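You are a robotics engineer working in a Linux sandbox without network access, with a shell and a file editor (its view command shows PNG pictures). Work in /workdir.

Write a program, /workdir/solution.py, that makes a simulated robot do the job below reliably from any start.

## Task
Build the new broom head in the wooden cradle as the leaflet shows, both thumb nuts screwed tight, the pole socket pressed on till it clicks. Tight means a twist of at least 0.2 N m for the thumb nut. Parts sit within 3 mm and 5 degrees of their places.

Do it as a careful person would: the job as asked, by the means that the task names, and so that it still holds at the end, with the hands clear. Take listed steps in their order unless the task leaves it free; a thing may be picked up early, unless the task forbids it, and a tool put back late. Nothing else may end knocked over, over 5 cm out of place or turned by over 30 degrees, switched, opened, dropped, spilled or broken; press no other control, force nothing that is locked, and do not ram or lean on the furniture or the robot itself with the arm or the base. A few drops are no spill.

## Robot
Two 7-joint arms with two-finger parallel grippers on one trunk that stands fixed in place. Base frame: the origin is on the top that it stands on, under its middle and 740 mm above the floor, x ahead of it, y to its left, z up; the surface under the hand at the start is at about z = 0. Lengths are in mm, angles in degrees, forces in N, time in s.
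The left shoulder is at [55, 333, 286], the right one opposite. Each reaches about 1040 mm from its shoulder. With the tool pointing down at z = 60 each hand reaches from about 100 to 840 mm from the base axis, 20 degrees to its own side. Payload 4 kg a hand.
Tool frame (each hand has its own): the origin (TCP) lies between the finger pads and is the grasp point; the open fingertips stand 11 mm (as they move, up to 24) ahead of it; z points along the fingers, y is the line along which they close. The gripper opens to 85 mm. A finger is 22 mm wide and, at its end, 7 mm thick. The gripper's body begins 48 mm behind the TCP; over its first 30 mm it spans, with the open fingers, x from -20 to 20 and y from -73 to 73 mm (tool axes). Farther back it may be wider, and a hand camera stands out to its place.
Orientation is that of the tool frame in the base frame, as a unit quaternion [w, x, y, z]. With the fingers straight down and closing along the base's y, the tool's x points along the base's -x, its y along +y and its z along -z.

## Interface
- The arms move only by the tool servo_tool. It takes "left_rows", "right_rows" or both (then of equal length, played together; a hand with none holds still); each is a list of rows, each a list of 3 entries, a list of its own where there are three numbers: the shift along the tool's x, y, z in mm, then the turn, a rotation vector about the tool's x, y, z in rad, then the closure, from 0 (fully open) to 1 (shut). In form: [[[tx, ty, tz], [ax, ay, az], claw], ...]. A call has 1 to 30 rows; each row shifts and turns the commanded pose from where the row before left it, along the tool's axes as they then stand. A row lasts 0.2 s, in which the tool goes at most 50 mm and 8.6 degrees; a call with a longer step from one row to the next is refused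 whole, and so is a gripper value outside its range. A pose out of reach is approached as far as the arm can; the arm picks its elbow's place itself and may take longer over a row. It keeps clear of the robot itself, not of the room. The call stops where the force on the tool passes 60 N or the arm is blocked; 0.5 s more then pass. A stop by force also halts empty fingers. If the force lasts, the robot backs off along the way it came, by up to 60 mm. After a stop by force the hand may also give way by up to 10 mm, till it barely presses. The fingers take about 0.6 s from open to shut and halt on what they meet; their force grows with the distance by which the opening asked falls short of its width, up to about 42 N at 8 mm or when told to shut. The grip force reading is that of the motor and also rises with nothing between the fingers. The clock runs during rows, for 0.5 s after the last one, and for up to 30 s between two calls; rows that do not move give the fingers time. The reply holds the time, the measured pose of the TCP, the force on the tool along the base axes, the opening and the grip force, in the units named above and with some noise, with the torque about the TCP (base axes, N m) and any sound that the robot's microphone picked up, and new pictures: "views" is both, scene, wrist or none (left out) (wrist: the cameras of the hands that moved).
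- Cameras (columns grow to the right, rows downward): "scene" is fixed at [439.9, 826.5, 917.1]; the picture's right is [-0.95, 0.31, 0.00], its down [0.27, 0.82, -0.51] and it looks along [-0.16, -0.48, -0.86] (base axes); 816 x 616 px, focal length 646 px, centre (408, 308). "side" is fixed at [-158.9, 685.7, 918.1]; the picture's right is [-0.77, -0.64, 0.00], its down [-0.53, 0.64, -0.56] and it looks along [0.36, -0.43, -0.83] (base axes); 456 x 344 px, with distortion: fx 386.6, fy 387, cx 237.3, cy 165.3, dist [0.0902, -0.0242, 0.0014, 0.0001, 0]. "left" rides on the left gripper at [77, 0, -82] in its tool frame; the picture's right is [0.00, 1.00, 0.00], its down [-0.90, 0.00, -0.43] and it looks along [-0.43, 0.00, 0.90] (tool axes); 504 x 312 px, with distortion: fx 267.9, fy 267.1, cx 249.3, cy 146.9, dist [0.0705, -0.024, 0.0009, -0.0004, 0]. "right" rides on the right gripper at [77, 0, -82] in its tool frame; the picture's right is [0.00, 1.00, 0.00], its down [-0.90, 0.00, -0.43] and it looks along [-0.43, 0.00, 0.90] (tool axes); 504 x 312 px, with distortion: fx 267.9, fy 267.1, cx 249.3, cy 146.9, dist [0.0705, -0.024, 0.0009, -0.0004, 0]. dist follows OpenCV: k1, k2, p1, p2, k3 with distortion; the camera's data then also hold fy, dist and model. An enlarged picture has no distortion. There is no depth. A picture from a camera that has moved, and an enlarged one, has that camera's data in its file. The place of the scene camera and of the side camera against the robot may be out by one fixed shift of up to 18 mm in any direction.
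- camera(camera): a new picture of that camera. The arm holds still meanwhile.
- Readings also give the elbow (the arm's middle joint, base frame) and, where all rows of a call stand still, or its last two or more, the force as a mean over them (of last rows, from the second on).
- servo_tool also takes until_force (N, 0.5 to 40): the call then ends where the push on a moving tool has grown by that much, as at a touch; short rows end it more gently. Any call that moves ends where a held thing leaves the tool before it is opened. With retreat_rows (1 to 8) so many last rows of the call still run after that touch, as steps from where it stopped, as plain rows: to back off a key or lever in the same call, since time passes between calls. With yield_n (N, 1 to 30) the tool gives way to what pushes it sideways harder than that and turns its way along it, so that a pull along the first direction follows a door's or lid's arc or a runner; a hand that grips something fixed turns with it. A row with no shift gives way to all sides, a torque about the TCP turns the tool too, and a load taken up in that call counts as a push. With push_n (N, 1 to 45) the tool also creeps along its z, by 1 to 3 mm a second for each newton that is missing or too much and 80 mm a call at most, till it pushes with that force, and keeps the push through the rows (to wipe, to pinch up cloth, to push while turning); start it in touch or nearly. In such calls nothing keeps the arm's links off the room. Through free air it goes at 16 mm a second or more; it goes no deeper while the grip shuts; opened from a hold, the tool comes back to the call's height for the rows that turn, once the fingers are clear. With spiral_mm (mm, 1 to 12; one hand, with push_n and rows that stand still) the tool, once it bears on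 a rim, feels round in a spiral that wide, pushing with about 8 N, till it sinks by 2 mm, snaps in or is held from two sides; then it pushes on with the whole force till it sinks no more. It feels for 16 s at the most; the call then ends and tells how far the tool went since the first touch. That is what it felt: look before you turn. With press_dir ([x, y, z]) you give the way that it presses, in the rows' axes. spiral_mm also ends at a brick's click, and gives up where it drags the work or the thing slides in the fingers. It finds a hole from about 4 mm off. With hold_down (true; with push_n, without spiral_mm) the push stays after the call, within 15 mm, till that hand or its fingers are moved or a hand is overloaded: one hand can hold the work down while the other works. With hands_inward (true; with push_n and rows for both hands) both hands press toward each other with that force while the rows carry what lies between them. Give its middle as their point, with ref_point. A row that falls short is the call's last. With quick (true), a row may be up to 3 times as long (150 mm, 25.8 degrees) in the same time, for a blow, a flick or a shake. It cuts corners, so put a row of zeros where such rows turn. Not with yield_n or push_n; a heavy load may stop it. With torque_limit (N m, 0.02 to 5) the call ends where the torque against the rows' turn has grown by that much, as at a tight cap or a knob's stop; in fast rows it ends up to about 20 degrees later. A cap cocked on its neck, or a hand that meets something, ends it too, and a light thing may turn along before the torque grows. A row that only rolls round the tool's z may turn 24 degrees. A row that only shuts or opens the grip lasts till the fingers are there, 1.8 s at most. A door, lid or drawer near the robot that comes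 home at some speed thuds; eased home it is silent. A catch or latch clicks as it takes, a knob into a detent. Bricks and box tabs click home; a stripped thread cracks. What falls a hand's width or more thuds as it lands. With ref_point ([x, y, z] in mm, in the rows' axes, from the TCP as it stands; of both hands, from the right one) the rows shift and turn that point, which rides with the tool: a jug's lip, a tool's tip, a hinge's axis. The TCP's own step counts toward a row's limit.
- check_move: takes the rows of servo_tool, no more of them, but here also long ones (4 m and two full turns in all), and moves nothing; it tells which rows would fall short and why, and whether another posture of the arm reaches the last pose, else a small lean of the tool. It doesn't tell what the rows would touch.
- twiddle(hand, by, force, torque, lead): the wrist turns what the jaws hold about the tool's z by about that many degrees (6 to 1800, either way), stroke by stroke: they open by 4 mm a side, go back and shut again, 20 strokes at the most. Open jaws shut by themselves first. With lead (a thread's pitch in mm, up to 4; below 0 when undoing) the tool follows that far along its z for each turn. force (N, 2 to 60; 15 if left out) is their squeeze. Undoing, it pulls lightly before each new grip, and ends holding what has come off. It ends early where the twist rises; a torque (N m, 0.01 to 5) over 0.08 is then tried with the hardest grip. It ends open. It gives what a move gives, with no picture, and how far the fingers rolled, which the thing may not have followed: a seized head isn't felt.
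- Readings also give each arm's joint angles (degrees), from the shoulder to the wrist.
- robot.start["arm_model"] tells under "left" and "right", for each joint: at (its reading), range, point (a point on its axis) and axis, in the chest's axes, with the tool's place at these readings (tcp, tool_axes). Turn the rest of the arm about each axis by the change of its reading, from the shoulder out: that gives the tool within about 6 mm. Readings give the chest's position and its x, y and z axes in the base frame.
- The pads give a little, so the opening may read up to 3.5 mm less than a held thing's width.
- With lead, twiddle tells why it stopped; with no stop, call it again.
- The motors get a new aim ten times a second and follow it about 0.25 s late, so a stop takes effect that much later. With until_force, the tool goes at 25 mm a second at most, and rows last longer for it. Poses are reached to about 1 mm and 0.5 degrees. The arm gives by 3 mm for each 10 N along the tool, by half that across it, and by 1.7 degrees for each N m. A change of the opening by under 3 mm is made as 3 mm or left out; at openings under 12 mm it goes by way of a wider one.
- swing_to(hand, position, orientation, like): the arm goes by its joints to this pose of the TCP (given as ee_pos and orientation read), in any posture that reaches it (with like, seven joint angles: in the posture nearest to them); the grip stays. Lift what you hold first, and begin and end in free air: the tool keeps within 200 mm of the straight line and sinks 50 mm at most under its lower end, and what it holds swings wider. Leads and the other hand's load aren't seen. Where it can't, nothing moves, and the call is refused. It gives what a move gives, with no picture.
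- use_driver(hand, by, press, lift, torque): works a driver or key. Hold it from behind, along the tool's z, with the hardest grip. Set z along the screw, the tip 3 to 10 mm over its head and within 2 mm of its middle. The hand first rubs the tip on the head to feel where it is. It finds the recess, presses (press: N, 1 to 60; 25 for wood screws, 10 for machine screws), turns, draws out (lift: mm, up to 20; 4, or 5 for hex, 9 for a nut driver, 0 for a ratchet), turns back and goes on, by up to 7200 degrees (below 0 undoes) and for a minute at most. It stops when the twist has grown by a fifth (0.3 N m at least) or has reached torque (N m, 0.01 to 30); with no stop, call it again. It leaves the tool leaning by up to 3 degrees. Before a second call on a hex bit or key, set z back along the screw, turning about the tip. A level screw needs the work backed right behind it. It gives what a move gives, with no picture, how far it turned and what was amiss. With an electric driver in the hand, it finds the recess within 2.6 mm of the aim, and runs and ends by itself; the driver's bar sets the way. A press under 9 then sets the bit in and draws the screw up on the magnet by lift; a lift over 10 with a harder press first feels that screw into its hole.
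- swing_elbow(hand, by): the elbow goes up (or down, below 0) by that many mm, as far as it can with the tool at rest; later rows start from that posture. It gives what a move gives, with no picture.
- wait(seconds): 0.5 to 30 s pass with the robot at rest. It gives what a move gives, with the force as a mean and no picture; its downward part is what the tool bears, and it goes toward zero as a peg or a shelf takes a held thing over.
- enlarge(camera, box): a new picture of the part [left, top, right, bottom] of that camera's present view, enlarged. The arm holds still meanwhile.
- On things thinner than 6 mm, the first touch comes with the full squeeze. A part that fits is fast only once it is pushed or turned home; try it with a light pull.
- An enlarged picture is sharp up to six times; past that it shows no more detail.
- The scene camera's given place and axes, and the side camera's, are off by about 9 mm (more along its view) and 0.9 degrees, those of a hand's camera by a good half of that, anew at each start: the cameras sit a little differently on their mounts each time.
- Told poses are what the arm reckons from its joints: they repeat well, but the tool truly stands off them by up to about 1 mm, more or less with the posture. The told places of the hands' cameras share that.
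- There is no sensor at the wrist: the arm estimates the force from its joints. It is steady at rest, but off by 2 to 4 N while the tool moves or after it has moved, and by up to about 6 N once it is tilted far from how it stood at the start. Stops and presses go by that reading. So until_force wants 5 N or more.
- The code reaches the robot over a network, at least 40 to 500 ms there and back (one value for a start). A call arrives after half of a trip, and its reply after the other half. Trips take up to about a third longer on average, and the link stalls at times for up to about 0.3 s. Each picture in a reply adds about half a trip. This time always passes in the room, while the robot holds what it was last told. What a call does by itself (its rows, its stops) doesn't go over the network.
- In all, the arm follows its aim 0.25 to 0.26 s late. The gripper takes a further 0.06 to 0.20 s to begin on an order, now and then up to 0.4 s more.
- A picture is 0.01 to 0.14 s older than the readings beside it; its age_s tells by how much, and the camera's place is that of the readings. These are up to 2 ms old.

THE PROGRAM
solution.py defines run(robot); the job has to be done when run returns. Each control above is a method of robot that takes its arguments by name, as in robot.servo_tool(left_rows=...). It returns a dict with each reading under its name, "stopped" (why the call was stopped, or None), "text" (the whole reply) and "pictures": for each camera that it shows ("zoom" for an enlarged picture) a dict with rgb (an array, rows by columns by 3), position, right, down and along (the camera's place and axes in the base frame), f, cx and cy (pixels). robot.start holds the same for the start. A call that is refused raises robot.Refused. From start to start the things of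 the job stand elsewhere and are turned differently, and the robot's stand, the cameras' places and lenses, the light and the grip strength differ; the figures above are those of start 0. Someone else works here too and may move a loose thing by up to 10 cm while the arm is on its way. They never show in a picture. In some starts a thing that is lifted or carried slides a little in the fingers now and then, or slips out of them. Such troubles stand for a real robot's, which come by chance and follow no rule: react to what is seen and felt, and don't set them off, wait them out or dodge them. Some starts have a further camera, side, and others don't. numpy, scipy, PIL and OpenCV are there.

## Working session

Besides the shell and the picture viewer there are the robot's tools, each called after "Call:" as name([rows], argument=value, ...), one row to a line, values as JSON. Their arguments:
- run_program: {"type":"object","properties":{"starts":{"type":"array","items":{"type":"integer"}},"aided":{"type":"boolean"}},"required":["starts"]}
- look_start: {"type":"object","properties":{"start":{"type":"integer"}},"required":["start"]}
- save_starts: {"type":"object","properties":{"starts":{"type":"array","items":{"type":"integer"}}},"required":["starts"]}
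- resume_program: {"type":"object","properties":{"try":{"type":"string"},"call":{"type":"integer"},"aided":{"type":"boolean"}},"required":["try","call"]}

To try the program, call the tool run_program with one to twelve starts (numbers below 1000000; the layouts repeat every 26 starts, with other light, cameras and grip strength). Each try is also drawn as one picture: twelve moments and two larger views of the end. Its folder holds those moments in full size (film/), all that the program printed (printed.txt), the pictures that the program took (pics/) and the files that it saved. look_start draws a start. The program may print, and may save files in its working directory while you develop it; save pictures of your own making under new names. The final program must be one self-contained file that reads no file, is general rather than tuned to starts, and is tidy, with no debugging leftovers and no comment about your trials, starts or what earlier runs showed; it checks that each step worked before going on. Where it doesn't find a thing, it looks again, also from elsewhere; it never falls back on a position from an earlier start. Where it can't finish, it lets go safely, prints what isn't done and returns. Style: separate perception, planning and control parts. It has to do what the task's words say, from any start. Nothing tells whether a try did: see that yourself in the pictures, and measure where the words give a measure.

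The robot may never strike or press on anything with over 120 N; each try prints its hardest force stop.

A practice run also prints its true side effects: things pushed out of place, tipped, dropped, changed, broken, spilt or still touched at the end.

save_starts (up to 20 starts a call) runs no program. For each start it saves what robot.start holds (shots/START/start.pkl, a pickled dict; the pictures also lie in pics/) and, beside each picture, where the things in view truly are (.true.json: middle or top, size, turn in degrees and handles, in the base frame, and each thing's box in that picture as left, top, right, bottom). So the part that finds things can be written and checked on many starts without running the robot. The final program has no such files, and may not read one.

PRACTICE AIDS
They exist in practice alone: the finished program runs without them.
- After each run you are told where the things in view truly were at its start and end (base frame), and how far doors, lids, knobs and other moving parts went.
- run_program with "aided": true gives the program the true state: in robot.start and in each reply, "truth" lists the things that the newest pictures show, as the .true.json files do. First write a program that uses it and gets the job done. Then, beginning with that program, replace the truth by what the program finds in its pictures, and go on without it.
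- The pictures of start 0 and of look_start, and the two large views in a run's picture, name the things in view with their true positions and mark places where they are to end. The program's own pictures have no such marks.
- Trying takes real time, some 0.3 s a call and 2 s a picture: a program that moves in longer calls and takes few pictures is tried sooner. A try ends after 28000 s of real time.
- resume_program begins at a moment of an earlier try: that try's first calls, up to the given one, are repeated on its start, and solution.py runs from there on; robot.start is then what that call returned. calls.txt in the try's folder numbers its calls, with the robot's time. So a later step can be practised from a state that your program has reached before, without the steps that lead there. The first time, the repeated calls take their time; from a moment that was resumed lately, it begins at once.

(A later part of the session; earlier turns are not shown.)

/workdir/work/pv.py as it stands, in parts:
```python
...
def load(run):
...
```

```bash
cd /workdir; cat src/30_planning.py; cat work/dev.py work/exp0.py work/exp1.py
```

```text
# ======================================================================================
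# Planning
# ======================================================================================

WRIST_BALLS = np.array([(0, 0, -65, 23), (0, 25, -70, 24), (0, -25, -70, 24), (0, 0, -112, 41),
                        (0, 0, -155, 43), (0, 0, -200, 43), (0, 0, -250, 45), (0, 0, -305, 52),
                        (48, 0, -108, 20), (73, 0, -100, 23), (92, 0, -100, 23), (-40, 0, -103, 22),
                        (60, 24, -162, 31), (60, -24, -162, 31)], float)
MAST_BALLS = np.r_[[(0, 0, 25, 52), (45, 0, 100, 38), (-200, 0, 860, 80)],
                   np.linspace((-10, 0, 90, 42), (-200, 0, 820, 36), 18)]
JOINT_MARGINS = np.array([6, 6, 6, 2.5, 10, 5, 22])
SHOULDER_LEAN = 56  # leaning farther back, the arm may take a posture of its own in a swing
PARKED = np.array([0, -25, 0, 75, 0, 60, 0], float)


def hand_balls(width):
    """Balls (x, y, z, radius) round a hand with this opening, in the tool frame."""
    half, tip = width / 2, fingertip(width)
    balls = [(x, side * (half + 4), tip - back, radius)
             for x in (-6.5, 6.5) for side in SIDES for back, radius in ((4.5, 4.5), (14, 6))]
    for side in SIDES:
        balls += [(0, side * (half + 5), tip - 25, 11), (0, side * (half + 9), tip - 38, 14),
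                  (0, side * (half + 14), tip - 54, 17), (0, side * (49 + width * 0.07), -70, 19)]
    return np.r_[balls, WRIST_BALLS]


def carry_balls(poses, balls):
    """The balls as they lie for each of the poses."""
    centres = np.einsum("nij,kj->nki", poses[:, :3, :3], balls[:, :3]) + poses[:, None, :3, 3]
    return np.concatenate([centres, np.broadcast_to(balls[:, 3:], centres.shape[:2] + (1,))], -1)


def gap_between(balls, others):
    apart = np.linalg.norm(balls[..., :, None, :3] - others[..., None, :, :3], axis=-1)
    return (apart - balls[..., :, None, 3] - others[..., None, :, 3]).min(-1)


def angle_about(axis, start, end):
    start, end = (v - (v @ axis)[..., None] * axis for v in (start, end))
    return np.arctan2(np.cross(start, end) @ axis, (start * end).sum(-1))


class Chain:
    """The kinematics of one arm."""

    def __init__(self, start, hand):
        model = start["arm_model"][hand]
        chest = pose_of(np.array(start["chest axes"]).T, start["chest position"])
        self.home = np.array(model["at"])
        self.limits = np.array(model["range"])
        self.limits[1, 0] = -SHOULDER_LEAN
        self.points = carry(chest, model["point"])
        self.axes = unit(np.array(model["axis"]) @ chest[:3, :3].T)
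        self.tool = chest @ pose_of(Rotation.from_matrix(np.array(model["tool_axes"]).T).as_matrix(), model["tcp"])
        self.shoulder = np.r_[self.points[0, :2], self.points[1, 2]]
        self.column = np.array([(*self.shoulder[:2], z, 48) for z in (25, 70, 115, 160, 205, 245)]
                               + [(*self.points[1], 56)])
        self.upper = np.c_[np.linspace(self.points[1], self.points[3], 9)[1:], [50] * 7 + [57]]
        self.lower = np.c_[np.linspace(self.points[3], self.points[5], 7)[1:-1], [50, 48, 46, 44, 44]]

    def _spin(self, joint, angles):
        return Rotation.from_rotvec(angles[:, None] * self.axes[joint]).as_matrix()

    def _links(self, joints):
        angles = np.radians(np.atleast_2d(joints) - self.home)
        links = [np.tile(np.eye(4), (len(angles), 1, 1))]
        for joint, point in enumerate(self.points):
            step = links[0].copy()
            step[:, :3, :3] = self._spin(joint, angles[:, joint])
            step[:, :3, 3] = point - step[:, :3, :3] @ point
            links.append(links[-1] @ step)
        return links[1:]

    def place(self, joints):
        """Tool poses, upper arm balls and forearm balls for rows of joint angles."""
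        links = self._links(joints)
        return links[6] @ self.tool, carry_balls(links[2], self.upper), carry_balls(links[3], self.lower)

    def _two_turns(self, joint, start, end, sign):
        """The turns of a joint and the next one that take one vector to the other."""
        outer, inner = self.axes[joint], self.axes[joint + 1]
        along_outer, along_inner = end @ outer, start @ inner
        across = sign * np.sqrt((start * start).sum(-1) - along_outer ** 2 - along_inner ** 2)
        between = (along_outer[:, None] * outer + along_inner[:, None] * inner
                   + across[:, None] * np.cross(outer, inner))
        return angle_about(outer, between, end), angle_about(inner, start, between)

    def solve(self, pose):
        """Joint angles for a tool pose, one row for each posture; NaN where a posture cannot reach it."""
        third, bend, lean, flip = np.array(list(itertools.product(range(-120, 121, 10), *[(-1, 1)] * 3))).T
        whole = pose @ inverse(self.tool)
        elbow, hinge = self.points[3], self.axes[3]
        reach = np.tile(carry(whole, self.points[5]) - self.shoulder, (len(third), 1))
        angles = np.zeros((len(third), 7))
        angles[:, 2] = np.radians(third - self.home[2])
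        twist = self._spin(2, angles[:, 2])
        forearm = self.points[5] - elbow
        back = (self.shoulder - self.points[2]) @ twist + self.points[2] - elbow
        along = forearm @ hinge, back @ hinge
        radii = np.sqrt(forearm @ forearm - along[0] ** 2), np.sqrt((back * back).sum(1) - along[1] ** 2)
        span = (reach * reach).sum(1) - (along[0] - along[1]) ** 2
        with np.errstate(invalid="ignore"):
            opening = np.arccos((radii[0] ** 2 + radii[1] ** 2 - span) / (2 * radii[0] * radii[1]))
            angles[:, 3] = angle_about(hinge, forearm, back) + bend * opening
            wrist = self._spin(3, np.nan_to_num(angles[:, 3])) @ forearm + elbow - self.points[2]
            wrist = np.einsum("nij,nj->ni", twist, wrist) + self.points[2] - self.shoulder
            angles[:, 0], angles[:, 1] = self._two_turns(0, wrist, reach, lean)
            rest = whole[:3, :3]
            for joint in range(4):
                rest = self._spin(joint, -np.nan_to_num(angles[:, joint])) @ rest
            roll = np.tile(self.axes[6], (len(third), 1))
            angles[:, 4], angles[:, 5] = self._two_turns(4, roll, rest @ self.axes[6], flip)
            for joint in (4, 5):
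                rest = self._spin(joint, -np.nan_to_num(angles[:, joint])) @ rest
            angles[:, 6] = angle_about(self.axes[6], self.axes[5], rest @ self.axes[5])
            joints = (np.degrees(angles) + self.home + 180) % 360 - 180
            inside = (joints > self.limits[:, 0] + JOINT_MARGINS) & (joints < self.limits[:, 1] - JOINT_MARGINS)
        joints[~inside.all(1)] = np.nan
        return joints


class Planner:
    """Finds postures and ways that keep an arm and its load clear of the room and the robot."""

    WANTED_GAP = 25.0

    def __init__(self, start, world):
        self.world = world
        self.chains = {hand: Chain(start, hand) for hand in HANDS}
        self.random = np.random.default_rng(0)

    def body(self, hand, joints, width=85):
        """All the balls of an arm in one posture."""
        tool, upper, lower = self.chains[hand].place(joints)
        return np.r_[self.chains[hand].column, upper[0], lower[0], carry_balls(tool, hand_balls(width))[0]]

    def surroundings(self, hand, without=(), other_joints=PARKED, other_width=85):
        """What an arm has to keep clear of: balls of the robot, and things."""
        return np.r_[MAST_BALLS, self.body(other_hand(hand), other_joints, other_width)], self.world.besides(*without)

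    def _room_gap(self, balls, surroundings):
        robot, things = surroundings
        centres, radii = balls[..., :3], balls[..., 3]
        back, left, right = self.world.walls()
        gap = np.minimum.reduce([back - centres[..., 0], left - centres[..., 1], centres[..., 1] - right]) - radii
        gap = np.minimum(gap, gap_between(balls, robot) - 8)
        for thing in things:
            local = carry(inverse(thing.pose), centres)
            near = (np.maximum(thing.shape.low - local, local - thing.shape.high).max(-1) - radii
                    < 2 * self.WANTED_GAP)
            gap[near] = np.minimum(gap[near], thing.shape.distance(local[near]) - radii[near])
        return gap

    def _hand_gaps(self, hand, tools, balls, surroundings):
        """The gap round each ball of the hand, and its height over the table, for each tool pose."""
        placed = carry_balls(tools, balls)
        gaps = np.minimum(self._room_gap(placed, surroundings), gap_between(placed, self.chains[hand].column))
        return gaps, placed[..., 2] - placed[..., 3] - self.world.floor

    def _arm_gap(self, hand, joints, balls, surroundings):
        tools, upper, lower = self.chains[hand].place(joints)
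        links = np.concatenate([upper[:, 1:], lower], 1)
        gap = np.minimum(self._room_gap(links, surroundings), links[..., 2] - links[..., 3] - self.world.floor)
        return np.minimum(gap.min(1), gap_between(carry_balls(tools, balls), upper).min(1)), tools

    def gap(self, hand, joints, balls, surroundings):
        """The least gap round the arm for each row of joint angles."""
        gap, tools = self._arm_gap(hand, joints, balls, surroundings)
        return np.minimum(gap, np.minimum(*self._hand_gaps(hand, tools, balls, surroundings)).min(1))

    def hand_gap(self, hand, poses, balls, surroundings):
        """The least gap round the hand behind its fingers, over all the tool poses."""
        return np.minimum(*self._hand_gaps(hand, np.array(poses), balls[balls[:, 2] < -45], surroundings)).min()

    def postures(self, hand, poses, balls, surroundings, least_gap=2.0):
        """Costs and joint angles, at the first pose, of the postures that can go through all the poses."""
        nothing = np.zeros(0), np.zeros((0, 7))
        gaps, heights = self._hand_gaps(hand, np.array(poses), balls, surroundings)
        fingers = balls[:, 2] > -45
        hand_gap = np.minimum(gaps, heights)[:, ~fingers].min()
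        if min(hand_gap, gaps[:, fingers].min() + 2) < least_gap:
            return nothing
        joints = np.array([self.chains[hand].solve(pose) for pose in poses])
        joints = joints[:, np.isfinite(joints).all((0, 2))]
        joints = joints[:, np.ptp(joints, axis=0).max(1) < 60] if joints.size else joints
        if not joints.size:
            return nothing
        gap = self._arm_gap(hand, joints.reshape(-1, 7), balls, surroundings)[0].reshape(len(poses), -1).min(0)
        size = np.abs(joints).max(0)
        cost = (size[:, 2] / 60) ** 2 + (size[:, 4] / 100) ** 2 + (np.maximum(size[:, 6] - 110, 0) / 30) ** 2
        cost += (np.maximum(25 - np.abs(joints[..., 5]).min(0), 0) / 10) ** 2
        cost += (np.maximum(size[:, 3] - 136, 0) / 5) ** 2 + (np.maximum(35 - joints[..., 3].min(0), 0) / 15) ** 2
        cost += sum(6 * np.maximum(1 - each / self.WANTED_GAP, 0) ** 2 for each in (gap, hand_gap))
        return cost[gap > least_gap], joints[0, gap > least_gap]

    def way(self, hand, start, goal, balls, surroundings):
        """Joint waypoints from start to goal whose straight joint paths are free, or None."""
        def gaps(joints):
            return np.concatenate([self.gap(hand, joints[first:first + 40], balls, surroundings)
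                                   for first in range(0, len(joints), 40)])

        end_gaps = gaps(np.array([start, goal]))

        def free(first, last):
            joints = np.linspace(first, last, int(np.abs(last - first).max() / 2.5) + 2)
            needed = np.full(len(joints), self.WANTED_GAP * 0.8)
            for end, end_gap in zip((start, goal), end_gaps):
                needed = np.minimum(needed, end_gap - 1.5 + 0.3 * np.abs(joints - end).max(1))
            return (gaps(joints) >= needed).all()

        if free(start, goal):
            return self._split(hand, start, goal)
        limits = self.chains[hand].limits
        spread = self.random.uniform(5, 45, (600, 1)) * self.random.normal(size=(600, 7))
        blend = np.clip(self.random.uniform(-0.3, 1.3, (600, 1)), 0, 1)
        nodes = np.clip(start + (goal - start) * blend + spread, limits[:, 0] + 8, limits[:, 1] - 8)
        nodes = np.r_[[start, goal], nodes[gaps(nodes) > self.WANTED_GAP][:150]]
        length = np.linalg.norm((nodes[:, None] - nodes) * [1, 1.3, 1, 1, 0.6, 0.6, 0.4], axis=-1) + 25
        length[0, 1] = length[1, 0] = 0
        checked = set()
        for _ in range(300):
            before = dijkstra(length, indices=0, return_predecessors=True)[1]
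            if before[1] < 0:
                break
            route = [1]
            while route[0] != 0:
                route.insert(0, before[route[0]])
            for a, b in zip(route, route[1:]):
                if (a, b) not in checked and not free(nodes[a], nodes[b]):
                    length[a, b] = length[b, a] = 0
                    break
                checked.add((a, b))
            else:
                return [joints for a, b in zip(route, route[1:]) for joints in self._split(hand, nodes[a], nodes[b])]
        return None

    def _split(self, hand, first, last):
        """Halves a joint path until the tool keeps near the straight line in each piece, as a swing demands."""
        path = self.chains[hand].place(np.linspace(first, last, 11))[0][:, :3, 3]
        bulge = np.linalg.norm(path - np.linspace(path[0], path[-1], 11), axis=1).max()
        if bulge < 130 and path[:, 2].min() > min(path[0, 2], path[-1, 2]) - 30:
            return [last]
        middle = (first + last) / 2
        return self._split(hand, first, middle) + self._split(hand, middle, last)


def nearest_hand(thing):
    return HANDS[int(thing.middle[1] < 0)]


def other_hand(hand):
    return HANDS[1 - HANDS.index(hand)]



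# ---- dev wrapper
import pickle, time
np.set_printoptions(precision=1, suppress=True, linewidth=200)
LOG = []; STATES = {}; VERBOSE = globals().get('VERBOSE', 0); RESUME = globals().get('RESUME'); B = []; NOTE = open('notes.txt', 'w')
KINDS = {'slotted frame':'frame','bristle block':'block','squeegee strip':'strip','head cover':'cover','thumb nut':'nut','pole socket':'socket'}
def note(*a):
    print(f'[{len(LOG)-1}]', *a, file=NOTE, flush=True)
def _state():
    b = B[0]; w = b.world
    return dict(things=[(t.kind, t.pose.copy(), t.seated) for t in w.things], extra=[dict(examined=t.examined, fallen=t.fallen, origins=list(t.origins)) for t in w.things], room=(w.left, w.right, w.back, w.floor), hand=b.hand,
                cams={h: (c.correction.copy(), np.median(c.table_pixels, axis=0)[None] if len(c.table_pixels) else c.table_pixels) for h, c in b.scout.cameras.items()},
                arms={h: (a.aim.copy(), a.closure) for h, a in b.rig.arms.items()})
class Rec:
    def __init__(s, r):
        s.r = r; s.start = r.start; s.Refused = r.Refused; s.t0 = time.time()
        if RESUME:
            L, S = pickle.load(open(f'/workdir/runs/{RESUME[0]}/log.pkl', 'rb')); LOG.extend(L[:RESUME[1] + 1]); STATES.update({k: v for k, v in S.items() if k <= RESUME[1]})
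            s.start = dict(L[0][2])
            for n, k, o in LOG[1:]: s.start.update({a: b for a, b in o.items() if a != 'pictures'})
            s.state = S.get(RESUME[1] + 1) or S[RESUME[1]]
        else: LOG.append(('start', {}, r.start))
    def __getattr__(s, n):
        def f(**k):
            st = _state() if B else None
            try: o = getattr(s.r, n)(**k)
            except s.Refused as e:
                note('   REFUSED', n, {a: np.round(b, 2) for a, b in k.items() if a in ('position', 'like')}, e); raise
            STATES[len(LOG)] = st; LOG.append((n, k, o))
            if 'clock' in o:
                h = k.get('hand', 'left' if 'left_rows' in k else 'right')
                extra = [l for l in o['text'].split('\n') if not l.startswith(('left', 'right', 'clock', 'chest', 'stops so', 'stopped'))]
                odd = o['stopped'] and 'as much as was asked' not in o['stopped'] and 'it sank and' not in o['stopped']; extra = [e for e in extra if 'since the first' not in e]
                if VERBOSE or odd or extra:
                    note(f"   {o['clock']:.0f}s/{time.time()-s.t0:.0f} {n[:5]} {h[0]}", o[h + '_ee_pos'], 'w', o[h + '_gripper_width'], 'j7', o[h + '_joint angles'][6], 'F%s M%s' % (o[h + '_ft_force'], o[h + '_moment']),
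                      {a: b for a, b in k.items() if a in ('until_force', 'push_n', 'spiral_mm')} or '', (o['stopped'] or '')[:160], *extra)
            return o
        return f
def _wrap(cls, name, show):
    if not hasattr(cls, name): return
    f = getattr(cls, name)
    def g(self, *a, **k):
        pre = show(self, a, None, None)
        try: r = f(self, *a, **k)
        except Trouble as e: note(name, 'TROUBLE', e); raise
        note(name, show(self, a, r, pre)); return r
    setattr(cls, name, g)
def _st(T): return (step_of(T) * [1, 1, 1, 57.3, 57.3, 57.3]).round(1)
def _true(t):
    for n, k, o in LOG[:-4:-1]:
        c = [(np.array(x['centre']) - t.middle, x) for x in o.get('truth', []) if KINDS.get(x['name']) == t.kind]
        if c:
            d, x = min(c, key=lambda e: np.linalg.norm(e[0]))
            return f' TRUE-EST {d}' + (f" tilt {x.get('tilt')}/{np.degrees(np.arccos(np.clip(t.pose[2, 2], -1, 1))):.0f}" if t.fallen else '')
    return ''
_init = Builder.__init__
def _binit(s, robot):
    _init(s, robot); B.append(s)
    if RESUME:
        st = robot.state; s.hand = st['hand']; w = s.world; w.left, w.right, w.back, w.floor = st['room']
        for k, p, seated in st['things']: w.things.append(Thing(k, p)); w.things[-1].seated = seated
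        for t, e in zip(w.things, st.get('extra', [])): vars(t).update(e)
        for h in HANDS:
            s.scout.cameras[h].correction, s.scout.cameras[h].table_pixels = st['cams'][h]
            s.rig.arms[h].aim, s.rig.arms[h].closure = st['arms'][h]
        s.scout.survey = lambda: None
        if not globals().get('LOST'):
            for k in SEATS:
                for t in w.loose(k) if w.all(SEATS[k][0]) else []: s.note_seat(t)
Builder.__init__ = _binit
#HOOKS
_run = run
def run(robot):
    try: _run(Rec(robot))
    finally: STATES[len(LOG)] = _state(); pickle.dump((LOG, STATES), open('log.pkl', 'wb'))
MAX_TROUBLES = 8
MAX_TROUBLES = 14
SKIP_NUTS = 1
import random as _r
DROP = {k: [None] * _r.randrange(COUNTS[k]) + [(_r.uniform(0, 0.8), _r.choice([0, 0, 15, -15]))] for k in _r.sample(list(SEATS), 4)}
print(DROP)
```

```bash
cd /workdir/work; cat nn.py | head -30; ls ../runs/036_start290; grep -n "" ../runs/036_start290/notes.txt | awk -F'[][]' '$2>=325 && $2<=375' | cut -c1-260
```

```text
"""compact notes"""
import sys,re
for r in sys.argv[1:]:
    print('==',r); out=''
    for l in open(f'/workdir/runs/{r}/notes.txt'):
        l=l.strip(); m=re.match(r'\[(\d+)\] +(\w+) ?(.*)',l)
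        if not m: print(l); continue
        i,w,rest=m.groups(); te=re.search(r'TRUE-EST \[(.*)\]',rest); e=''
        if te:
            v=[float(x) for x in te[1].split()]; e='e%.1f'%max(map(abs,v)) if max(map(abs,v))<1.95 else 'E'+str(v).replace(' ','')
        if 'TROUBLE' in rest: out+=f' [{i}]{w} {rest}' if w!='bring' or rest not in out else ''
        elif w in('inspect','line_up','examine','tell_ends','watch'):
            p=rest.split(); out+=f" {w[:2]}{'' if p[2]!='False' else '!'}{p[4][1:]}{e}"
        elif w=='touch_down': out+=' td'+re.search(r'err \[(.*?)\]',rest)[1].split()[2]
        elif w=='feel_round': out+=' ~'
        elif w=='pick': p=rest.split(); out+=f' pick[{i}]{p[0][0]}{p[4]}'
        elif w in('bring','fasten'): out+=' '+rest.replace('----- ','').replace('seated ','').replace('real ','r')+'\n'
        elif w=='take_stock': out+=f' ts[{i}]'+(rest if 'missing []' not in rest else '')+('\n' if int(i)<60 else '')
        elif w in('plan','recover') and not rest: pass
        elif w=='let_go': out+=' letgo'
        else: out+=' {'+l[:230]+'}'
    print(out)
calls.txt
film
film.png
log.pkl
notes.txt
pics
printed.txt
solution.py
89:[325] touch_down err [ 0.3 -0.2 11.9] F [0.8, -1.1, 2.2]
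90:[326] feel_round [ -0.7   1.4 -11.8]
91:[327] touch_down err [0.2 0.1 0.1] F [0.5, 0.4, 2.8]
92:[336] examine block l True sup 0.73 mid [231.9 217.1  62.3] moved [-1.1 -0.6 -1.   0.1  0.  -0.7] TRUE-EST [ 1.1 -1.1  1.7]
93:[336] bring ----- seated True h 0.0 real 647
94:[336] plan other hand left 3.8 w67.4 3s
95:[339] inspect block l True sup 0.81 mid [419.4 263.8   6. ] moved [-0.3  0.  -0.1  0.   0.3  0. ] TRUE-EST [-1.4 -0.8  0. ] tilt 87/87
96:[342] inspect block l True sup 0.74 mid [419.2 264.5   6. ] moved [ 0.  -0.   0.7  0.  -0.1 -0. ] TRUE-EST [-1.2 -1.5  0. ] tilt 87/87
97:[346]    696s/659 servo l [415.9, 274.2, 21.5] w 67.6 j7 72.2 F[0.4, -1.1, 4.6] M[0.21, 0.11, 0.21]  stopped in row 1 (left hand): the force on the tool passed its limit at 60 N (the readings are from after the stop); the commanded pose is now the measured 
98:[348] pick left cost 3.8 tilt 0 w 67.6 t 698
99:[348]    REFUSED swing_to {'position': array([400. , 150.4, 330.8]), 'like': array([ -4.1,   8. ,   0. , 108.1, -43.1,  73.2, -69.4])} it found no way there; nothing moved
100:[358] watch block l True sup 0.66 mid [398.6 149.4 312.5] moved [-1.6  0.3 -0.8 -1.  -0.3  0.3] TRUE-EST [ 1.4 -0.4  0.5] tilt 46/45
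101:[368] hand_over right w 10.0 t 737
102:[371] line_up frame r None sup 0.78 mid [248.8 262.   98.4] moved [-1.4 -0.9 -0.  -0.  -0.   0.5] TRUE-EST [ 0.2 -1.   0.6] tilt 0/0
103:[375] touch_down err [ 0.  -0.8 12.6] F [-0.5, -0.3, 3.9]
```

```bash
cd /workdir; cat src/35_grasps.py
```

```text
# ---- Grasps

LOOK_BACK = 125.0
DOWN = turn("x", 180)
# How far a part has to be above its seat to be free of it.
SEAT_DEPTH = {"frame": 8, "strip": 67, "block": 67, "cover": 37, "nut": 6, "socket": 6}
# The rolls at which a fallen round part may be set down in between, so as to turn it over.
TURNING_ROLLS = {"nut": [90], "socket": [0]}
MEETING_POINTS = [(400, 0, 340), (400, 130, 340), (400, -130, 340), (350, 0, 450)]


class Grasp(NamedTuple):
    """The tool's pose on a part, the part's width there, and whether the part can be seated from it."""
    cost: float
    pose: np.ndarray
    width: float
    seating: bool

    @property
    def balls(self):
        return hand_balls(opening_for(self.width))


class Reach(NamedTuple):
    """How a hand gets to a part: its grasp, and the posture in which it first stands back from it."""
    cost: float
    hand: str
    grasp: Grasp
    joints: np.ndarray


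def opening_for(width):
    return min(width + 16, 85.0)


def closing_directions(thing, grip):
    """The lines along which the fingers may close on a thing as it lies."""
    axis = thing.pose[:3, 2]
    if thing.kind not in ROUND or grip.closing is UPWARD:
        lines = [thing.pose[:3, :3] @ grip.closing]
    elif abs(axis[2]) > 0.7:
        lines = [thing.pose[:3, :3] @ turn("z", heading)[:3, 0] for heading in range(0, 180, 30)]
    else:
        lines = [Rotation.from_rotvec(axis * roll, degrees=True).apply(unit(np.cross(axis, UPWARD)))
                 for roll in (0, -12, 12, -24, 24)]
    return [side * line for line in lines for side in SIDES if abs(line[2]) < 0.8]


def slant(direction):
    """The angle of a direction from straight down."""
    return np.degrees(np.arccos(np.clip(-direction[2], -1, 1)))


def tip_corners(width):
    """The outer corners of the fingertips, opened for this width, about the middle between them."""
    return np.array([(x, side * (opening_for(width) / 2 + 7), 0) for x in (-11, 11) for side in SIDES])


def deepest(thing, grip, tips, supports):
    """How far the fingertips can go on from a pose without meeting the table, the thing or what it lies on."""
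    depths = np.arange(12, -4, -0.5)
    corners = carry(tips, tip_corners(grip.width) + depths[:, None, None] * UPWARD)
    free = corners[..., 2] > (1.8 if thing.fallen else 2.5)
    free &= carry(inverse(thing.pose), corners)[..., 2] > grip.floor
    for support in supports:
        free &= support.shape.distance(carry(inverse(support.pose), corners)) > 2.5
    half = grip.width / 2 + 1.5
    pads = np.array(list(itertools.product((-11, 0, 11), (-half, half), range(-40, 1, 2))))
    for depth in depths[free.all(1)]:
        if thing.shape.distance(carry(inverse(thing.pose) @ tips @ shift(z=depth), pads)).min() > 0:
            return depth
    return None


def grasps(thing, grips, supports=(), most_slant=65):
    """The ways to hold a thing as it lies by these grips."""
    found = []
    for grip in grips:
        for across, tilt, offset in itertools.product(closing_directions(thing, grip), range(-180, 180, 15),
                                                      grip.offsets):
            ahead = unit(np.cross(across, -UPWARD))
            tips = (pose_of(np.c_[ahead, across, np.cross(ahead, across)], carry(thing.pose, grip.point))
                    @ turn("y", tilt) @ shift(offset))
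            depth = deepest(thing, grip, tips, supports) if slant(tips[:3, 2]) < most_slant else None
            if depth is None:
                continue
            pose = inverse(thing.pose) @ tips @ shift(z=depth - fingertip(grip.width))
            if (thing.shape.distance(carry(pose, WRIST_BALLS[:, :3])) > WRIST_BALLS[:, 3]).all():
                cost = grip.cost + (slant(tips[:3, 2]) / 22) ** 2 + (across[2] / 0.25) ** 2
                cost += (max(3 - depth, 0) / 3) ** 2 + (offset / 8) ** 2
                found.append(Grasp(cost, pose, grip.width, np.isfinite(grip.floor)))
    return found


def hands_apart(first, second):
    """The gap between two hands on one part."""
    return gap_between(*(carry_balls(grasp.pose[None], grasp.balls)[0] for grasp in (first, second))).min()


@functools.cache
def grasps_aloft(kind):
    """The ways to hold a part that hangs in the air: those that can seat it, and further ones."""
    aloft = Thing(kind, shift(z=500))
    further = [grasp._replace(cost=8.0, seating=False) for grasp in grasps(aloft, RESCUE_GRIPS[kind], most_slant=181)]
    return grasps(aloft, GRIPS[kind], most_slant=35), further


def neighbours(thing, world, reach):
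    points = carry(thing.pose, thing.shape.points[::3])
    return [other for other in world.besides(thing) if other.kind not in ("leaflet", "carton")
            and other.shape.distance(carry(inverse(other.pose), points)).min() < reach]


def lift_way(thing, world):
    """The shifts that raise a thing over what stands round it, drawing it out first where that hangs over it."""
    near, points = neighbours(thing, world, 45), carry(thing.pose, thing.shape.points[::3])
    level = max([0.0] + [other.corners[:, 2].max() for other in near]) + 25
    rise = max(level - thing.corners[:, 2].min(), 40) * UPWARD

    def gap(way):
        moved = points + np.concatenate([np.linspace(first, last, 16) for first, last in way])[:, None]
        return min([0.0] + [other.shape.distance(carry(inverse(other.pose), moved)).min() for other in near])

    if thing.fallen:
        allowed = gap([(0 * rise, 0 * rise)]) - 1.5
        for distance, heading in [(0, 0), *itertools.product(range(15, 91, 15), range(0, 360, 45))]:
            out = distance * turn("z", heading)[:3, 0] + 2 * UPWARD
            if gap([(2 * UPWARD, out), (out, out + rise)]) > allowed:
                return [2 * UPWARD, out, out + rise][0 if distance else 2:]
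    return [rise]


def bearings(thing):
    """The ways to bear on a thing from above with the shut fingertips."""
    balls, found = hand_balls(0), []
    spots = carry(thing.pose, thing.shape.balls()[:, :3])
    spots = spots[np.unique((spots - thing.middle)[:, :2] // 22, axis=0, return_index=True)[1]]
    heights = np.arange(thing.corners[:, 2].max() + 10, 2, -1)
    for spot, heading, tilt in itertools.product(spots, range(0, 360, 30), (0, -25, 25, -45, 45)):
        tool = shift(*spot[:2]) @ turn("z", heading) @ DOWN @ turn("y", tilt) @ shift(z=-fingertip(0))
        placed = carry(tool, balls[:, :3]) + heights[:, None, None] * UPWARD
        gaps = thing.shape.distance(carry(inverse(thing.pose), placed)) - balls[:, 3]
        touch = (gaps.min(1) < 0).argmax()
        if gaps[touch].min() < 0 < gaps[touch, balls[:, 2] < 15].min():
            cost = (tilt / 22) ** 2 + np.linalg.norm((spot - thing.middle)[:2]) / 20
            found.append(Grasp(cost, inverse(thing.pose) @ raised(tool, heights[touch]), 0, False))
    return found


def slip(thing, grasp, way):
    """How far fingertips that bear on a thing would come free of it as they set off; below zero where they push it."""
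    balls = hand_balls(0)
    moved = carry(inverse(thing.pose) @ shift(*8 * unit(way)) @ thing.pose @ grasp.pose, balls[:, :3])
    return (thing.shape.distance(moved) - balls[:, 3]).min()


def drag_ways(thing, world):
    """Level shifts along which a thing can be drawn without meeting others, by the room that they leave it."""
    points, rated = carry(thing.pose, thing.shape.points[::3]) + 2 * UPWARD, []
    for distance, heading in itertools.product((30, 55, 80), range(0, 360, 20)):
        way = distance * turn("z", heading)[:3, 0]
        moved = points + np.linspace(0 * way, way, 12)[:, None]
        gaps = np.min([other.shape.distance(carry(inverse(other.pose), moved)) for other in world.besides(thing)], 0)
        x, y = moved[..., 0], moved[..., 1]
        gaps = np.min([gaps, x - 130, world.back - x, world.left - y, y - world.right], (0, 2))
        if gaps.min() > min(gaps[0], 0) - 1:
            rated.append((min(gaps[-1], 50) - 0.1 * np.linalg.norm((thing.middle + way - MEETING_POINTS[0])[:2]), way))
    return [way for _, way in sorted(rated, key=lambda pair: -pair[0])]


def seat_variants(kind, seat):
    """The poses in which a part fills a seat."""
    return [seat @ turn("z", heading) for heading in range(0, 360, 30 if kind in ROUND else 180)]


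def hover(kind, tool):
    """The tool's pose high over a seat, from where the part is lined up."""
    return raised(tool, SEAT_DEPTH[kind] + (30 if kind == "cover" else 50))


def landing_slant(tool, width, slack=0.0):
    """The slant of a hand that sets a part down; infinite where it is too flat or its fingers meet the table."""
    tips = carry(tool @ shift(z=fingertip(width)), tip_corners(width))
    return slant(tool[:3, 2]) if slant(tool[:3, 2]) < 70 and tips[:, 2].min() > 0.5 - slack else np.inf


def landing_postures(planner, hand, kind, tool, width, surroundings, slack=0.0):
    """Costs and joint angles, at the hover pose, of the postures that can put a part down at this tool pose.

    The slack, in mm, eases the gaps for a part that sits in the fingers a little otherwise than was planned.
    """
    lean = landing_slant(tool, width, slack)
    if np.isinf(lean):
        return np.zeros(0), np.zeros((0, 7))
    poses = [hover(kind, tool), tool, tool @ shift(z=-LOOK_BACK)]
    costs, joints = planner.postures(hand, poses, hand_balls(opening_for(width)), surroundings, 2 - slack)
    return costs + (lean / 22) ** 2, joints


def free_spots(thing, world):
    """Yields places on the table with room for a thing and a hand, the best first."""
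    spots = np.array(list(itertools.product(range(280, 481, 40), range(-480, 481, 40), [20])), float)
    room = np.min([other.shape.distance(carry(inverse(other.pose), spots)) - 0.4 * other.shape.high[2]
                   for other in world.besides(thing)], 0)
    room = np.minimum.reduce([room, world.back - spots[:, 0] - 100, world.left - spots[:, 1] - 100,
                              spots[:, 1] - world.right - 100])
    room -= np.linalg.norm(thing.shape.high - thing.shape.low) / 2
    for _ in range(4):
        x, y, _ = spots[(np.minimum(room, 120) - 0.1 * np.linalg.norm(spots - thing.middle, axis=1)).argmax()]
        yield x, y
        room[np.linalg.norm(spots[:, :2] - (x, y), axis=1) < 120] = -np.inf


def stagings(thing, world):
    """Yields poses on the table in which a thing may be set down in between."""
    rolls = [ROLLS[thing.kind][0]] if thing.kind not in IN_HOLDER else []
    rolls += TURNING_ROLLS.get(thing.kind, []) if thing.fallen else []
    for (x, y), heading, roll in itertools.product(free_spots(thing, world), (-90, -135, -45, 180, 0, 135, 45), rolls):
        yield rest_pose(thing.kind, x, y, heading, roll)


def meeting_poses(grasp_of):
    """Poses of a part in which the two hands on it reach in from their own sides."""
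    left, right = (carry(grasp_of[hand].pose, [(0, 0, 0), (0, 0, -300)]) for hand in HANDS)
    spin = Rotation.align_vectors([ACROSS], [left[1] - right[1]])[0].as_matrix()
    centred = pose_of(spin, -spin @ (left[0] + right[0]) / 2)
    return [shift(*point) @ turn("y", roll) @ centred for point in MEETING_POINTS for roll in range(0, 360, 30)]


class Plan(NamedTuple):
    """How a part is got at, and its route from there: "seat", "other hand", "table" or "drag"."""
    reach: Reach
    route: str
    goals: list


class Handling:
    """Plans how the hands take one part to its seat."""

    def __init__(self, planner, thing, seat, riders=()):
        self.planner, self.thing, self.seats = planner, thing, seat_variants(thing.kind, seat)
        self.surroundings = {hand: planner.surroundings(hand, [thing, *riders]) for hand in HANDS}
        self.landing_costs = {}

    def landing_cost(self, hand, grasp, goals):
        keys = []
        for goal in goals:
            tool = goal @ grasp.pose
            keys.append((hand, *np.round(tool * [5, 5, 5, 0.2]).flat))
            if keys[-1] not in self.landing_costs:
                costs, _ = landing_postures(self.planner, hand, self.thing.kind, tool, grasp.width,
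                                            self.surroundings[hand])
                self.landing_costs[keys[-1]] = costs.min(initial=np.inf)
        return min(self.landing_costs[key] for key in keys)

    def reach(self, hand, grasp, pose, surroundings, lift=()):
        """The easiest way for a hand to get to the part in this pose and to lift it."""
        tool = pose @ grasp.pose
        poses = [tool @ shift(z=-LOOK_BACK), tool, *(shift(*step) @ tool for step in lift)]
        costs, joints = self.planner.postures(hand, poses, grasp.balls, surroundings)
        return Reach(grasp.cost + costs.min(), hand, grasp, joints[costs.argmin()]) if len(costs) else UNREACHABLE

    def pick(self, thing, least_onward, onward, hand_costs):
        """The easiest pick of the part as it lies, given a lower bound and the cost of going on from a grasp."""
        world, best = self.planner.world, UNREACHABLE
        rescue, supports = (RESCUE_GRIPS[thing.kind], neighbours(thing, world, 5)) if thing.fallen else ([], [])
        options = [(grasp.cost + least_onward(grasp), grasp)
                   for grasp in grasps(thing, GRIPS[thing.kind] + rescue, supports)]
        lift = lift_way(thing, world)
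        for (least, grasp), hand in itertools.product(sorted(options, key=lambda option: option[0])[:240], HANDS):
            if least >= best.cost:
                break
            reach = self.reach(hand, grasp, thing.pose, self.surroundings[hand], lift)
            if reach.cost + least - grasp.cost < best.cost:
                best = easiest([best, reach._replace(cost=reach.cost + hand_costs[hand] + onward(hand, grasp))])
        return best

    def pick_for(self, thing, goals, hand_costs):
        """The easiest pick from which one hand can set the part down in one of the goal poses."""
        def least_onward(grasp):
            if goals is self.seats and not grasp.seating:
                return np.inf
            return (min(landing_slant(goal @ grasp.pose, grasp.width) for goal in goals) / 22) ** 2

        return self.pick(thing, least_onward, lambda hand, grasp: self.landing_cost(hand, grasp, goals), hand_costs)

    def second_grasps(self, taker, first):
        """Grasps for the taker, clear of the first: those that seat the part, or else that leave room for one."""
        def clear_of(grasp, options):
            gaps = [(hands_apart(grasp, option), option) for option in options]
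            return [option._replace(cost=option.cost + 6 * max(1 - gap / 30, 0) ** 2)
                    for gap, option in gaps if gap > 12]

        def seating_after(grasp, hand):
            costed = [option._replace(cost=option.cost + self.landing_cost(hand, option, self.seats))
                      for option in clear_of(grasp, seating)]
            return sorted((option for option in costed if np.isfinite(option.cost)), key=lambda option: option.cost)

        seating, further = grasps_aloft(self.thing.kind)
        relays = (relay._replace(cost=relay.cost + last.cost) for relay in clear_of(first, further)
                  for last in seating_after(relay, other_hand(taker))[:1])
        return (seating_after(first, taker) or sorted(relays, key=lambda option: option.cost))[:4]

    def takeover(self, taker, options, pose, giver_joints, giver_width):
        """The easiest way for a hand to get to the part as the other one holds it."""
        surroundings = self.planner.surroundings(taker, [self.thing], giver_joints, giver_width)
        return easiest(self.reach(taker, grasp, pose, surroundings) for grasp in options)

    def meetings(self, giver, first):
        """Ways to hand the part over, the easiest first: the cost, and the giver's tool pose and posture."""
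        taker, found = other_hand(giver), [(np.inf, None, None)]
        for second in self.second_grasps(taker, first):
            if second.cost > found[0][0] - 2 or not (second.seating or np.isfinite(self.meetings(taker, second)[0][0])):
                continue
            for pose in meeting_poses({giver: first, taker: second}):
                tool = pose @ first.pose
                costs, joints = self.planner.postures(giver, [tool, tool @ shift(z=-LOOK_BACK)], first.balls,
                                                      self.surroundings[giver], least_gap=10)
                if costs.min(initial=np.inf) + second.cost < found[0][0]:
                    posture = joints[costs.argmin()]
                    cost = costs.min() + self.takeover(taker, [second], pose, posture, first.width).cost
                    found = sorted([*found, (cost, tool, posture)], key=lambda way: way[0])
        return found

    def by_way_of_table(self, hand_costs, limit):
        """A plan to set the part down where it can be picked for its seat at a cost under the limit, or None."""
        for pose in stagings(self.thing, self.planner.world):
            goals, staged = seat_variants(self.thing.kind, pose), Thing(self.thing.kind, pose)
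            there, staged.fallen = self.pick_for(self.thing, goals, hand_costs), self.thing.fallen
            if there.hand and self.pick_for(staged, self.seats, dict.fromkeys(HANDS, 0)).cost < limit:
                return Plan(there, "table", goals)
        return None

    def by_way_of_other_hand(self, hand_costs, limit):
        """A plan to hand the part over at a cost under the limit, or None."""
        def least_onward(grasp):
            return min((second.cost + 3 for hand in HANDS for second in self.second_grasps(hand, grasp)),
                       default=np.inf)

        reach = self.pick(self.thing, least_onward, lambda hand, grasp: self.meetings(hand, grasp)[0][0], hand_costs)
        return Plan(reach, "other hand", self.seats) if reach.cost < limit else None

    def can_pick(self, pose):
        """Whether a hand could take the part at all if it lay in this pose."""
        thing = Thing(self.thing.kind, pose)
        thing.fallen = self.thing.fallen
        return bool(self.pick(thing, lambda _: 0, lambda *_: 0, dict.fromkeys(HANDS, 0)).hand)

    def by_dragging(self):
        """A plan to draw the part out to where the fingers have room, or None."""
        thing, options = self.thing, bearings(self.thing)
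        ways = drag_ways(thing, self.planner.world)[:16]
        for way in sorted(ways, key=lambda way: not self.can_pick(shift(*way) @ thing.pose)):
            best = UNREACHABLE
            costed = [grasp._replace(cost=grasp.cost + 0.7 * (8 + slip(thing, grasp, way))) for grasp in options]
            for grasp, hand in itertools.product(sorted(costed, key=lambda grasp: grasp.cost)[:400], HANDS):
                if grasp.cost < best.cost:
                    best = easiest([best, self.reach(hand, grasp, thing.pose, self.surroundings[hand], [way / 2, way])])
            if best.hand:
                return Plan(best, "drag", [shift(*way) @ thing.pose])
        return None

    def plan(self, hand_costs):
        """The plan for the part as it lies: straight to its seat unless a way round is much easier."""
        thing = self.thing
        plan = Plan(self.pick_for(thing, self.seats, hand_costs), "seat", self.seats)
        limit = plan.reach.cost - 6
        if limit > (20 if thing.fallen else 10) and self.can_pick(thing.pose):
            plan = (self.by_way_of_table(hand_costs, min(limit, 20 if thing.fallen else 13))
                    or thing.fallen and self.by_way_of_other_hand(hand_costs, limit) or plan)
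        return thing.fallen and not plan.reach.hand and self.by_dragging() or plan


UNREACHABLE = Reach(np.inf, None, None, None)


def easiest(reaches):
    return min(reaches, key=lambda reach: reach.cost, default=UNREACHABLE)


def plan_upright(planner, thing, height, width, hand_costs):
    """The hand, tool pose and posture for working on a seated thing from straight above, with room to turn."""
    options = []
    tools = [shift(*thing.pose[:3, 3]) @ shift(z=height) @ turn("z", heading) @ DOWN for heading in range(0, 360, 30)]
    for hand in HANDS:
        surroundings = planner.surroundings(hand, [thing])
        crowding = max(0.0, planner.WANTED_GAP - planner.hand_gap(hand, tools, hand_balls(width), surroundings))
        for tool in tools:
            costs, joints = planner.postures(hand, [tool @ shift(z=-LOOK_BACK), tool], hand_balls(width), surroundings)
            if len(costs):
                costs = costs + hand_costs[hand] + crowding / 3 + (joints[:, 6] / 90) ** 2
                options.append((costs.min(), hand, tool, joints[costs.argmin()]))
    if not options:
        raise NoWay(f"no hand can get over the {thing.kind}")
    return min(options, key=lambda option: option[0])[1:]
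```

```bash
cd /workdir/work; cat st.py | head -30; cat v1.py; python3 - <<'E'
import pickle,numpy as np
np.set_printoptions(precision=1,suppress=True,linewidth=200)
L,S=pickle.load(open('../runs/036_start290/log.pkl','rb'))
for i in range(340,350):
    n,k,o=L[i]
    if 'clock' in o:
        print(i,n,{a:(len(b) if 'rows' in a else b) for a,b in k.items()},o['left_ee_pos'],o['left_orientation'],o['left_gripper_width'],o['left_ft_force'],(o['stopped'] or '')[:200])
for i in (342,):
    for t in L[i][2].get('truth',[]): print(t)
for t in S[346]['things']: print(t[0],t[1][:3,3],t[1][:3,0].round(2),t[1][:3,2].round(2))
E
```

```text
from pv import *
def state(run,i):
    L,S=pickle.load(open(f'/workdir/runs/{run}/log.pkl','rb'));st=L[0][2];R=dict(st)
    for n,k,o in L[:i+1]: R.update(o)
    s=S[i+1] if i+1 in S else S[i];w=World(st);w.left,w.right,w.back,w.floor=s['room']
    for k,p,se in s['things']: w.things.append(Thing(k,p));w.things[-1].seated=se
    return L,R,w,Planner(st,w)
from st import *
run, a, b = sys.argv[1], int(sys.argv[2]), int(sys.argv[3])
L,views,_=load(run)
vs=[v for v in views if a<=v.i<=b]
mont([cv2.resize(draw(v,[]),(504,312)) for v in vs],3,'/workdir/work/m.png',[str(v.i) for v in vs],0.9)
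340 servo_tool {'left_rows': 4} [416.6, 274.6, 73.9] [-0.001, 0.799, -0.602, 0.0] 85.2 [1.3, -0.1, 3.3] 
343 servo_tool {'left_rows': 3} [416.1, 275.2, 64.1] [-0.001, 0.799, -0.602, 0.0] 85.2 [1.7, -0.9, 2.1] 
344 servo_tool {'left_rows': 2} [416.0, 275.6, 48.6] [-0.001, 0.799, -0.602, 0.0] 85.2 [1.4, -0.9, 2.4] 
345 servo_tool {'left_rows': 6, 'until_force': 10} [416.2, 274.5, 20.0] [-0.001, 0.799, -0.602, 0.0] 85.2 [2.0, -0.3, 2.5] 
346 servo_tool {'left_rows': 1} [415.9, 274.2, 21.5] [0.002, 0.801, -0.599, 0.003] 67.6 [0.4, -1.1, 4.6] stopped in row 1 (left hand): the force on the tool passed its limit at 60 N (the readings are from after the stop); the commanded pose is now the measured one
347 servo_tool {'left_rows': 4} [416.3, 274.0, 55.4] [0.003, 0.801, -0.599, 0.002] 67.6 [0.5, 0.5, -0.4] 
348 servo_tool {'left_rows': 2} [415.8, 274.7, 78.4] [0.003, 0.801, -0.599, 0.002] 67.6 [1.4, 0.4, -0.2] 
349 swing_to {'hand': 'left', 'position': [408.1830915689078, 220.29738563607145, 179.70886142409893], 'orientation': [0.1533186503415567, 0.9803820448430877, 0.11691300154455066, -0.040936385729243435], 'like': [3.88725621644046, 17.999248748637328, 2.45, 114.54462808169717, -24.186870939203224, 52.22689555864759, 0.61243364605793]} [408.2, 220.6, 179.4] [0.152, 0.981, 0.116, -0.042] 67.6 [1.2, 0.1, -0.3] 
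{'name': 'slotted frame', 'centre': [249.0, 261.0, 99.0], 'size': [228.0, 56.0, 49.0], 'yaw': -90.0, 'tilt': 0, 'foot_top_z': [74.0, 123.0]}
{'name': 'bristle block', 'centre': [418.0, 263.0, 6.0], 'size': [74.0, 15.0, 88.0], 'yaw': 16.0, 'tilt': 87, 'foot_top_z': [-3.0, 16.0]}
{'name': 'bristle block', 'centre': [266.0, 308.0, 64.0], 'size': [74.0, 15.0, 88.0], 'yaw': 90.0, 'tilt': 0, 'foot_top_z': [20.0, 108.0]}
{'name': 'bristle block', 'centre': [233.0, 308.0, 64.0], 'size': [74.0, 15.0, 88.0], 'yaw': 90.0, 'tilt': 0, 'foot_top_z': [20.0, 108.0]}
{'name': 'bristle block', 'centre': [233.0, 216.0, 64.0], 'size': [74.0, 15.0, 88.0], 'yaw': 90.0, 'tilt': 0, 'foot_top_z': [20.0, 108.0]}
{'name': 'squeegee strip', 'centre': [249.0, 261.0, 64.0], 'size': [176.0, 9.0, 88.0], 'yaw': -90.0, 'tilt': 0, 'foot_top_z': [20.0, 108.0]}
{'name': 'head cover', 'centre': [362.0, -198.0, 23.0], 'size': [228.0, 56.0, 45.0], 'yaw': -178.0, 'tilt': 0, 'foot_top_z': [0.0, 45.0]}
{'name': 'thumb nut', 'centre': [508.0, -26.0, 8.0], 'size': [27.0, 27.0, 16.0], 'yaw': -67.0, 'tilt': 0, 'foot_top_z': [0.0, 16.0]}
{'name': 'thumb nut', 'centre': [420.0, 181.0, 8.0], 'size': [27.0, 27.0, 16.0], 'yaw': -28.0, 'tilt': 0, 'foot_top_z': [0.0, 16.0]}
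{'name': 'pole socket', 'centre': [356.0, 155.0, 15.0], 'size': [30.0, 30.0, 60.0], 'yaw': -116.0, 'tilt': 93, 'foot_top_z': [-2.0, 31.0]}
{'name': 'leaflet', 'centre': [565.0, 312.0, 133.0], 'size': [420.0, 193.0, 265.0], 'yaw': -91.0, 'tilt': 0, 'foot_top_z': [0.0, 265.0]}
{'name': 'strip holder', 'centre': [356.0, 556.0, 15.0], 'size': [200.0, 50.0, 30.0], 'yaw': -103.0, 'tilt': 0, 'foot_top_z': [0.0, 30.0]}
{'name': 'bristle holder', 'centre': [199.0, 569.0, 18.0], 'size': [200.0, 100.0, 36.0], 'yaw': -115.0, 'tilt': 0, 'foot_top_z': [0.0, 36.0]}
cradle [250.2 259.5  -0.1] [-0.  1. -0.] [-0.  0.  1.]
leaflet [564.3 313.7   0. ] [ 0.  1. -0.] [0. 0. 1.]
carton [ 609.2 -179.5   -0. ] [0.1 1.  0. ] [-0. -0.  1.]
cover [ 362.2 -198.1    0. ] [ 1.  0. -0.] [ 0. -0.  1.]
strip holder [355.4 556.9  -0. ] [0.2 1.  0. ] [-0. -0.  1.]
block holder [198.3 568.9  -0. ] [0.4 0.9 0. ] [-0. -0.  1.]
socket [342.7 129.2  16.1] [-0.9  0.5  0. ] [ 0.5  0.9 -0. ]
nut [420.5 180.9   0. ] [ 1. -0. -0.] [0. 0. 1.]
nut [507.6 -25.   -0. ] [1. 0. 0.] [-0.  0.  1.]
frame [249.6 260.6  73.9] [ 0. -1. -0.] [ 0. -0.  1.]
strip [249.3 259.9  19.4] [ 0.  1. -0.] [-0. -0.  1.]
block [231.8 309.3  19.4] [-0. -1.  0.] [-0. -0.  1.]
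block [431.4 222.4   4. ] [-1.  -0.3 -0. ] [-0.3  1.   0.1]
block [266.  307.   19.4] [-0. -1.  0.] [0. 0. 1.]
block [231.9 217.1  19.4] [ 0. -1.  0.] [0. 0. 1.]
```

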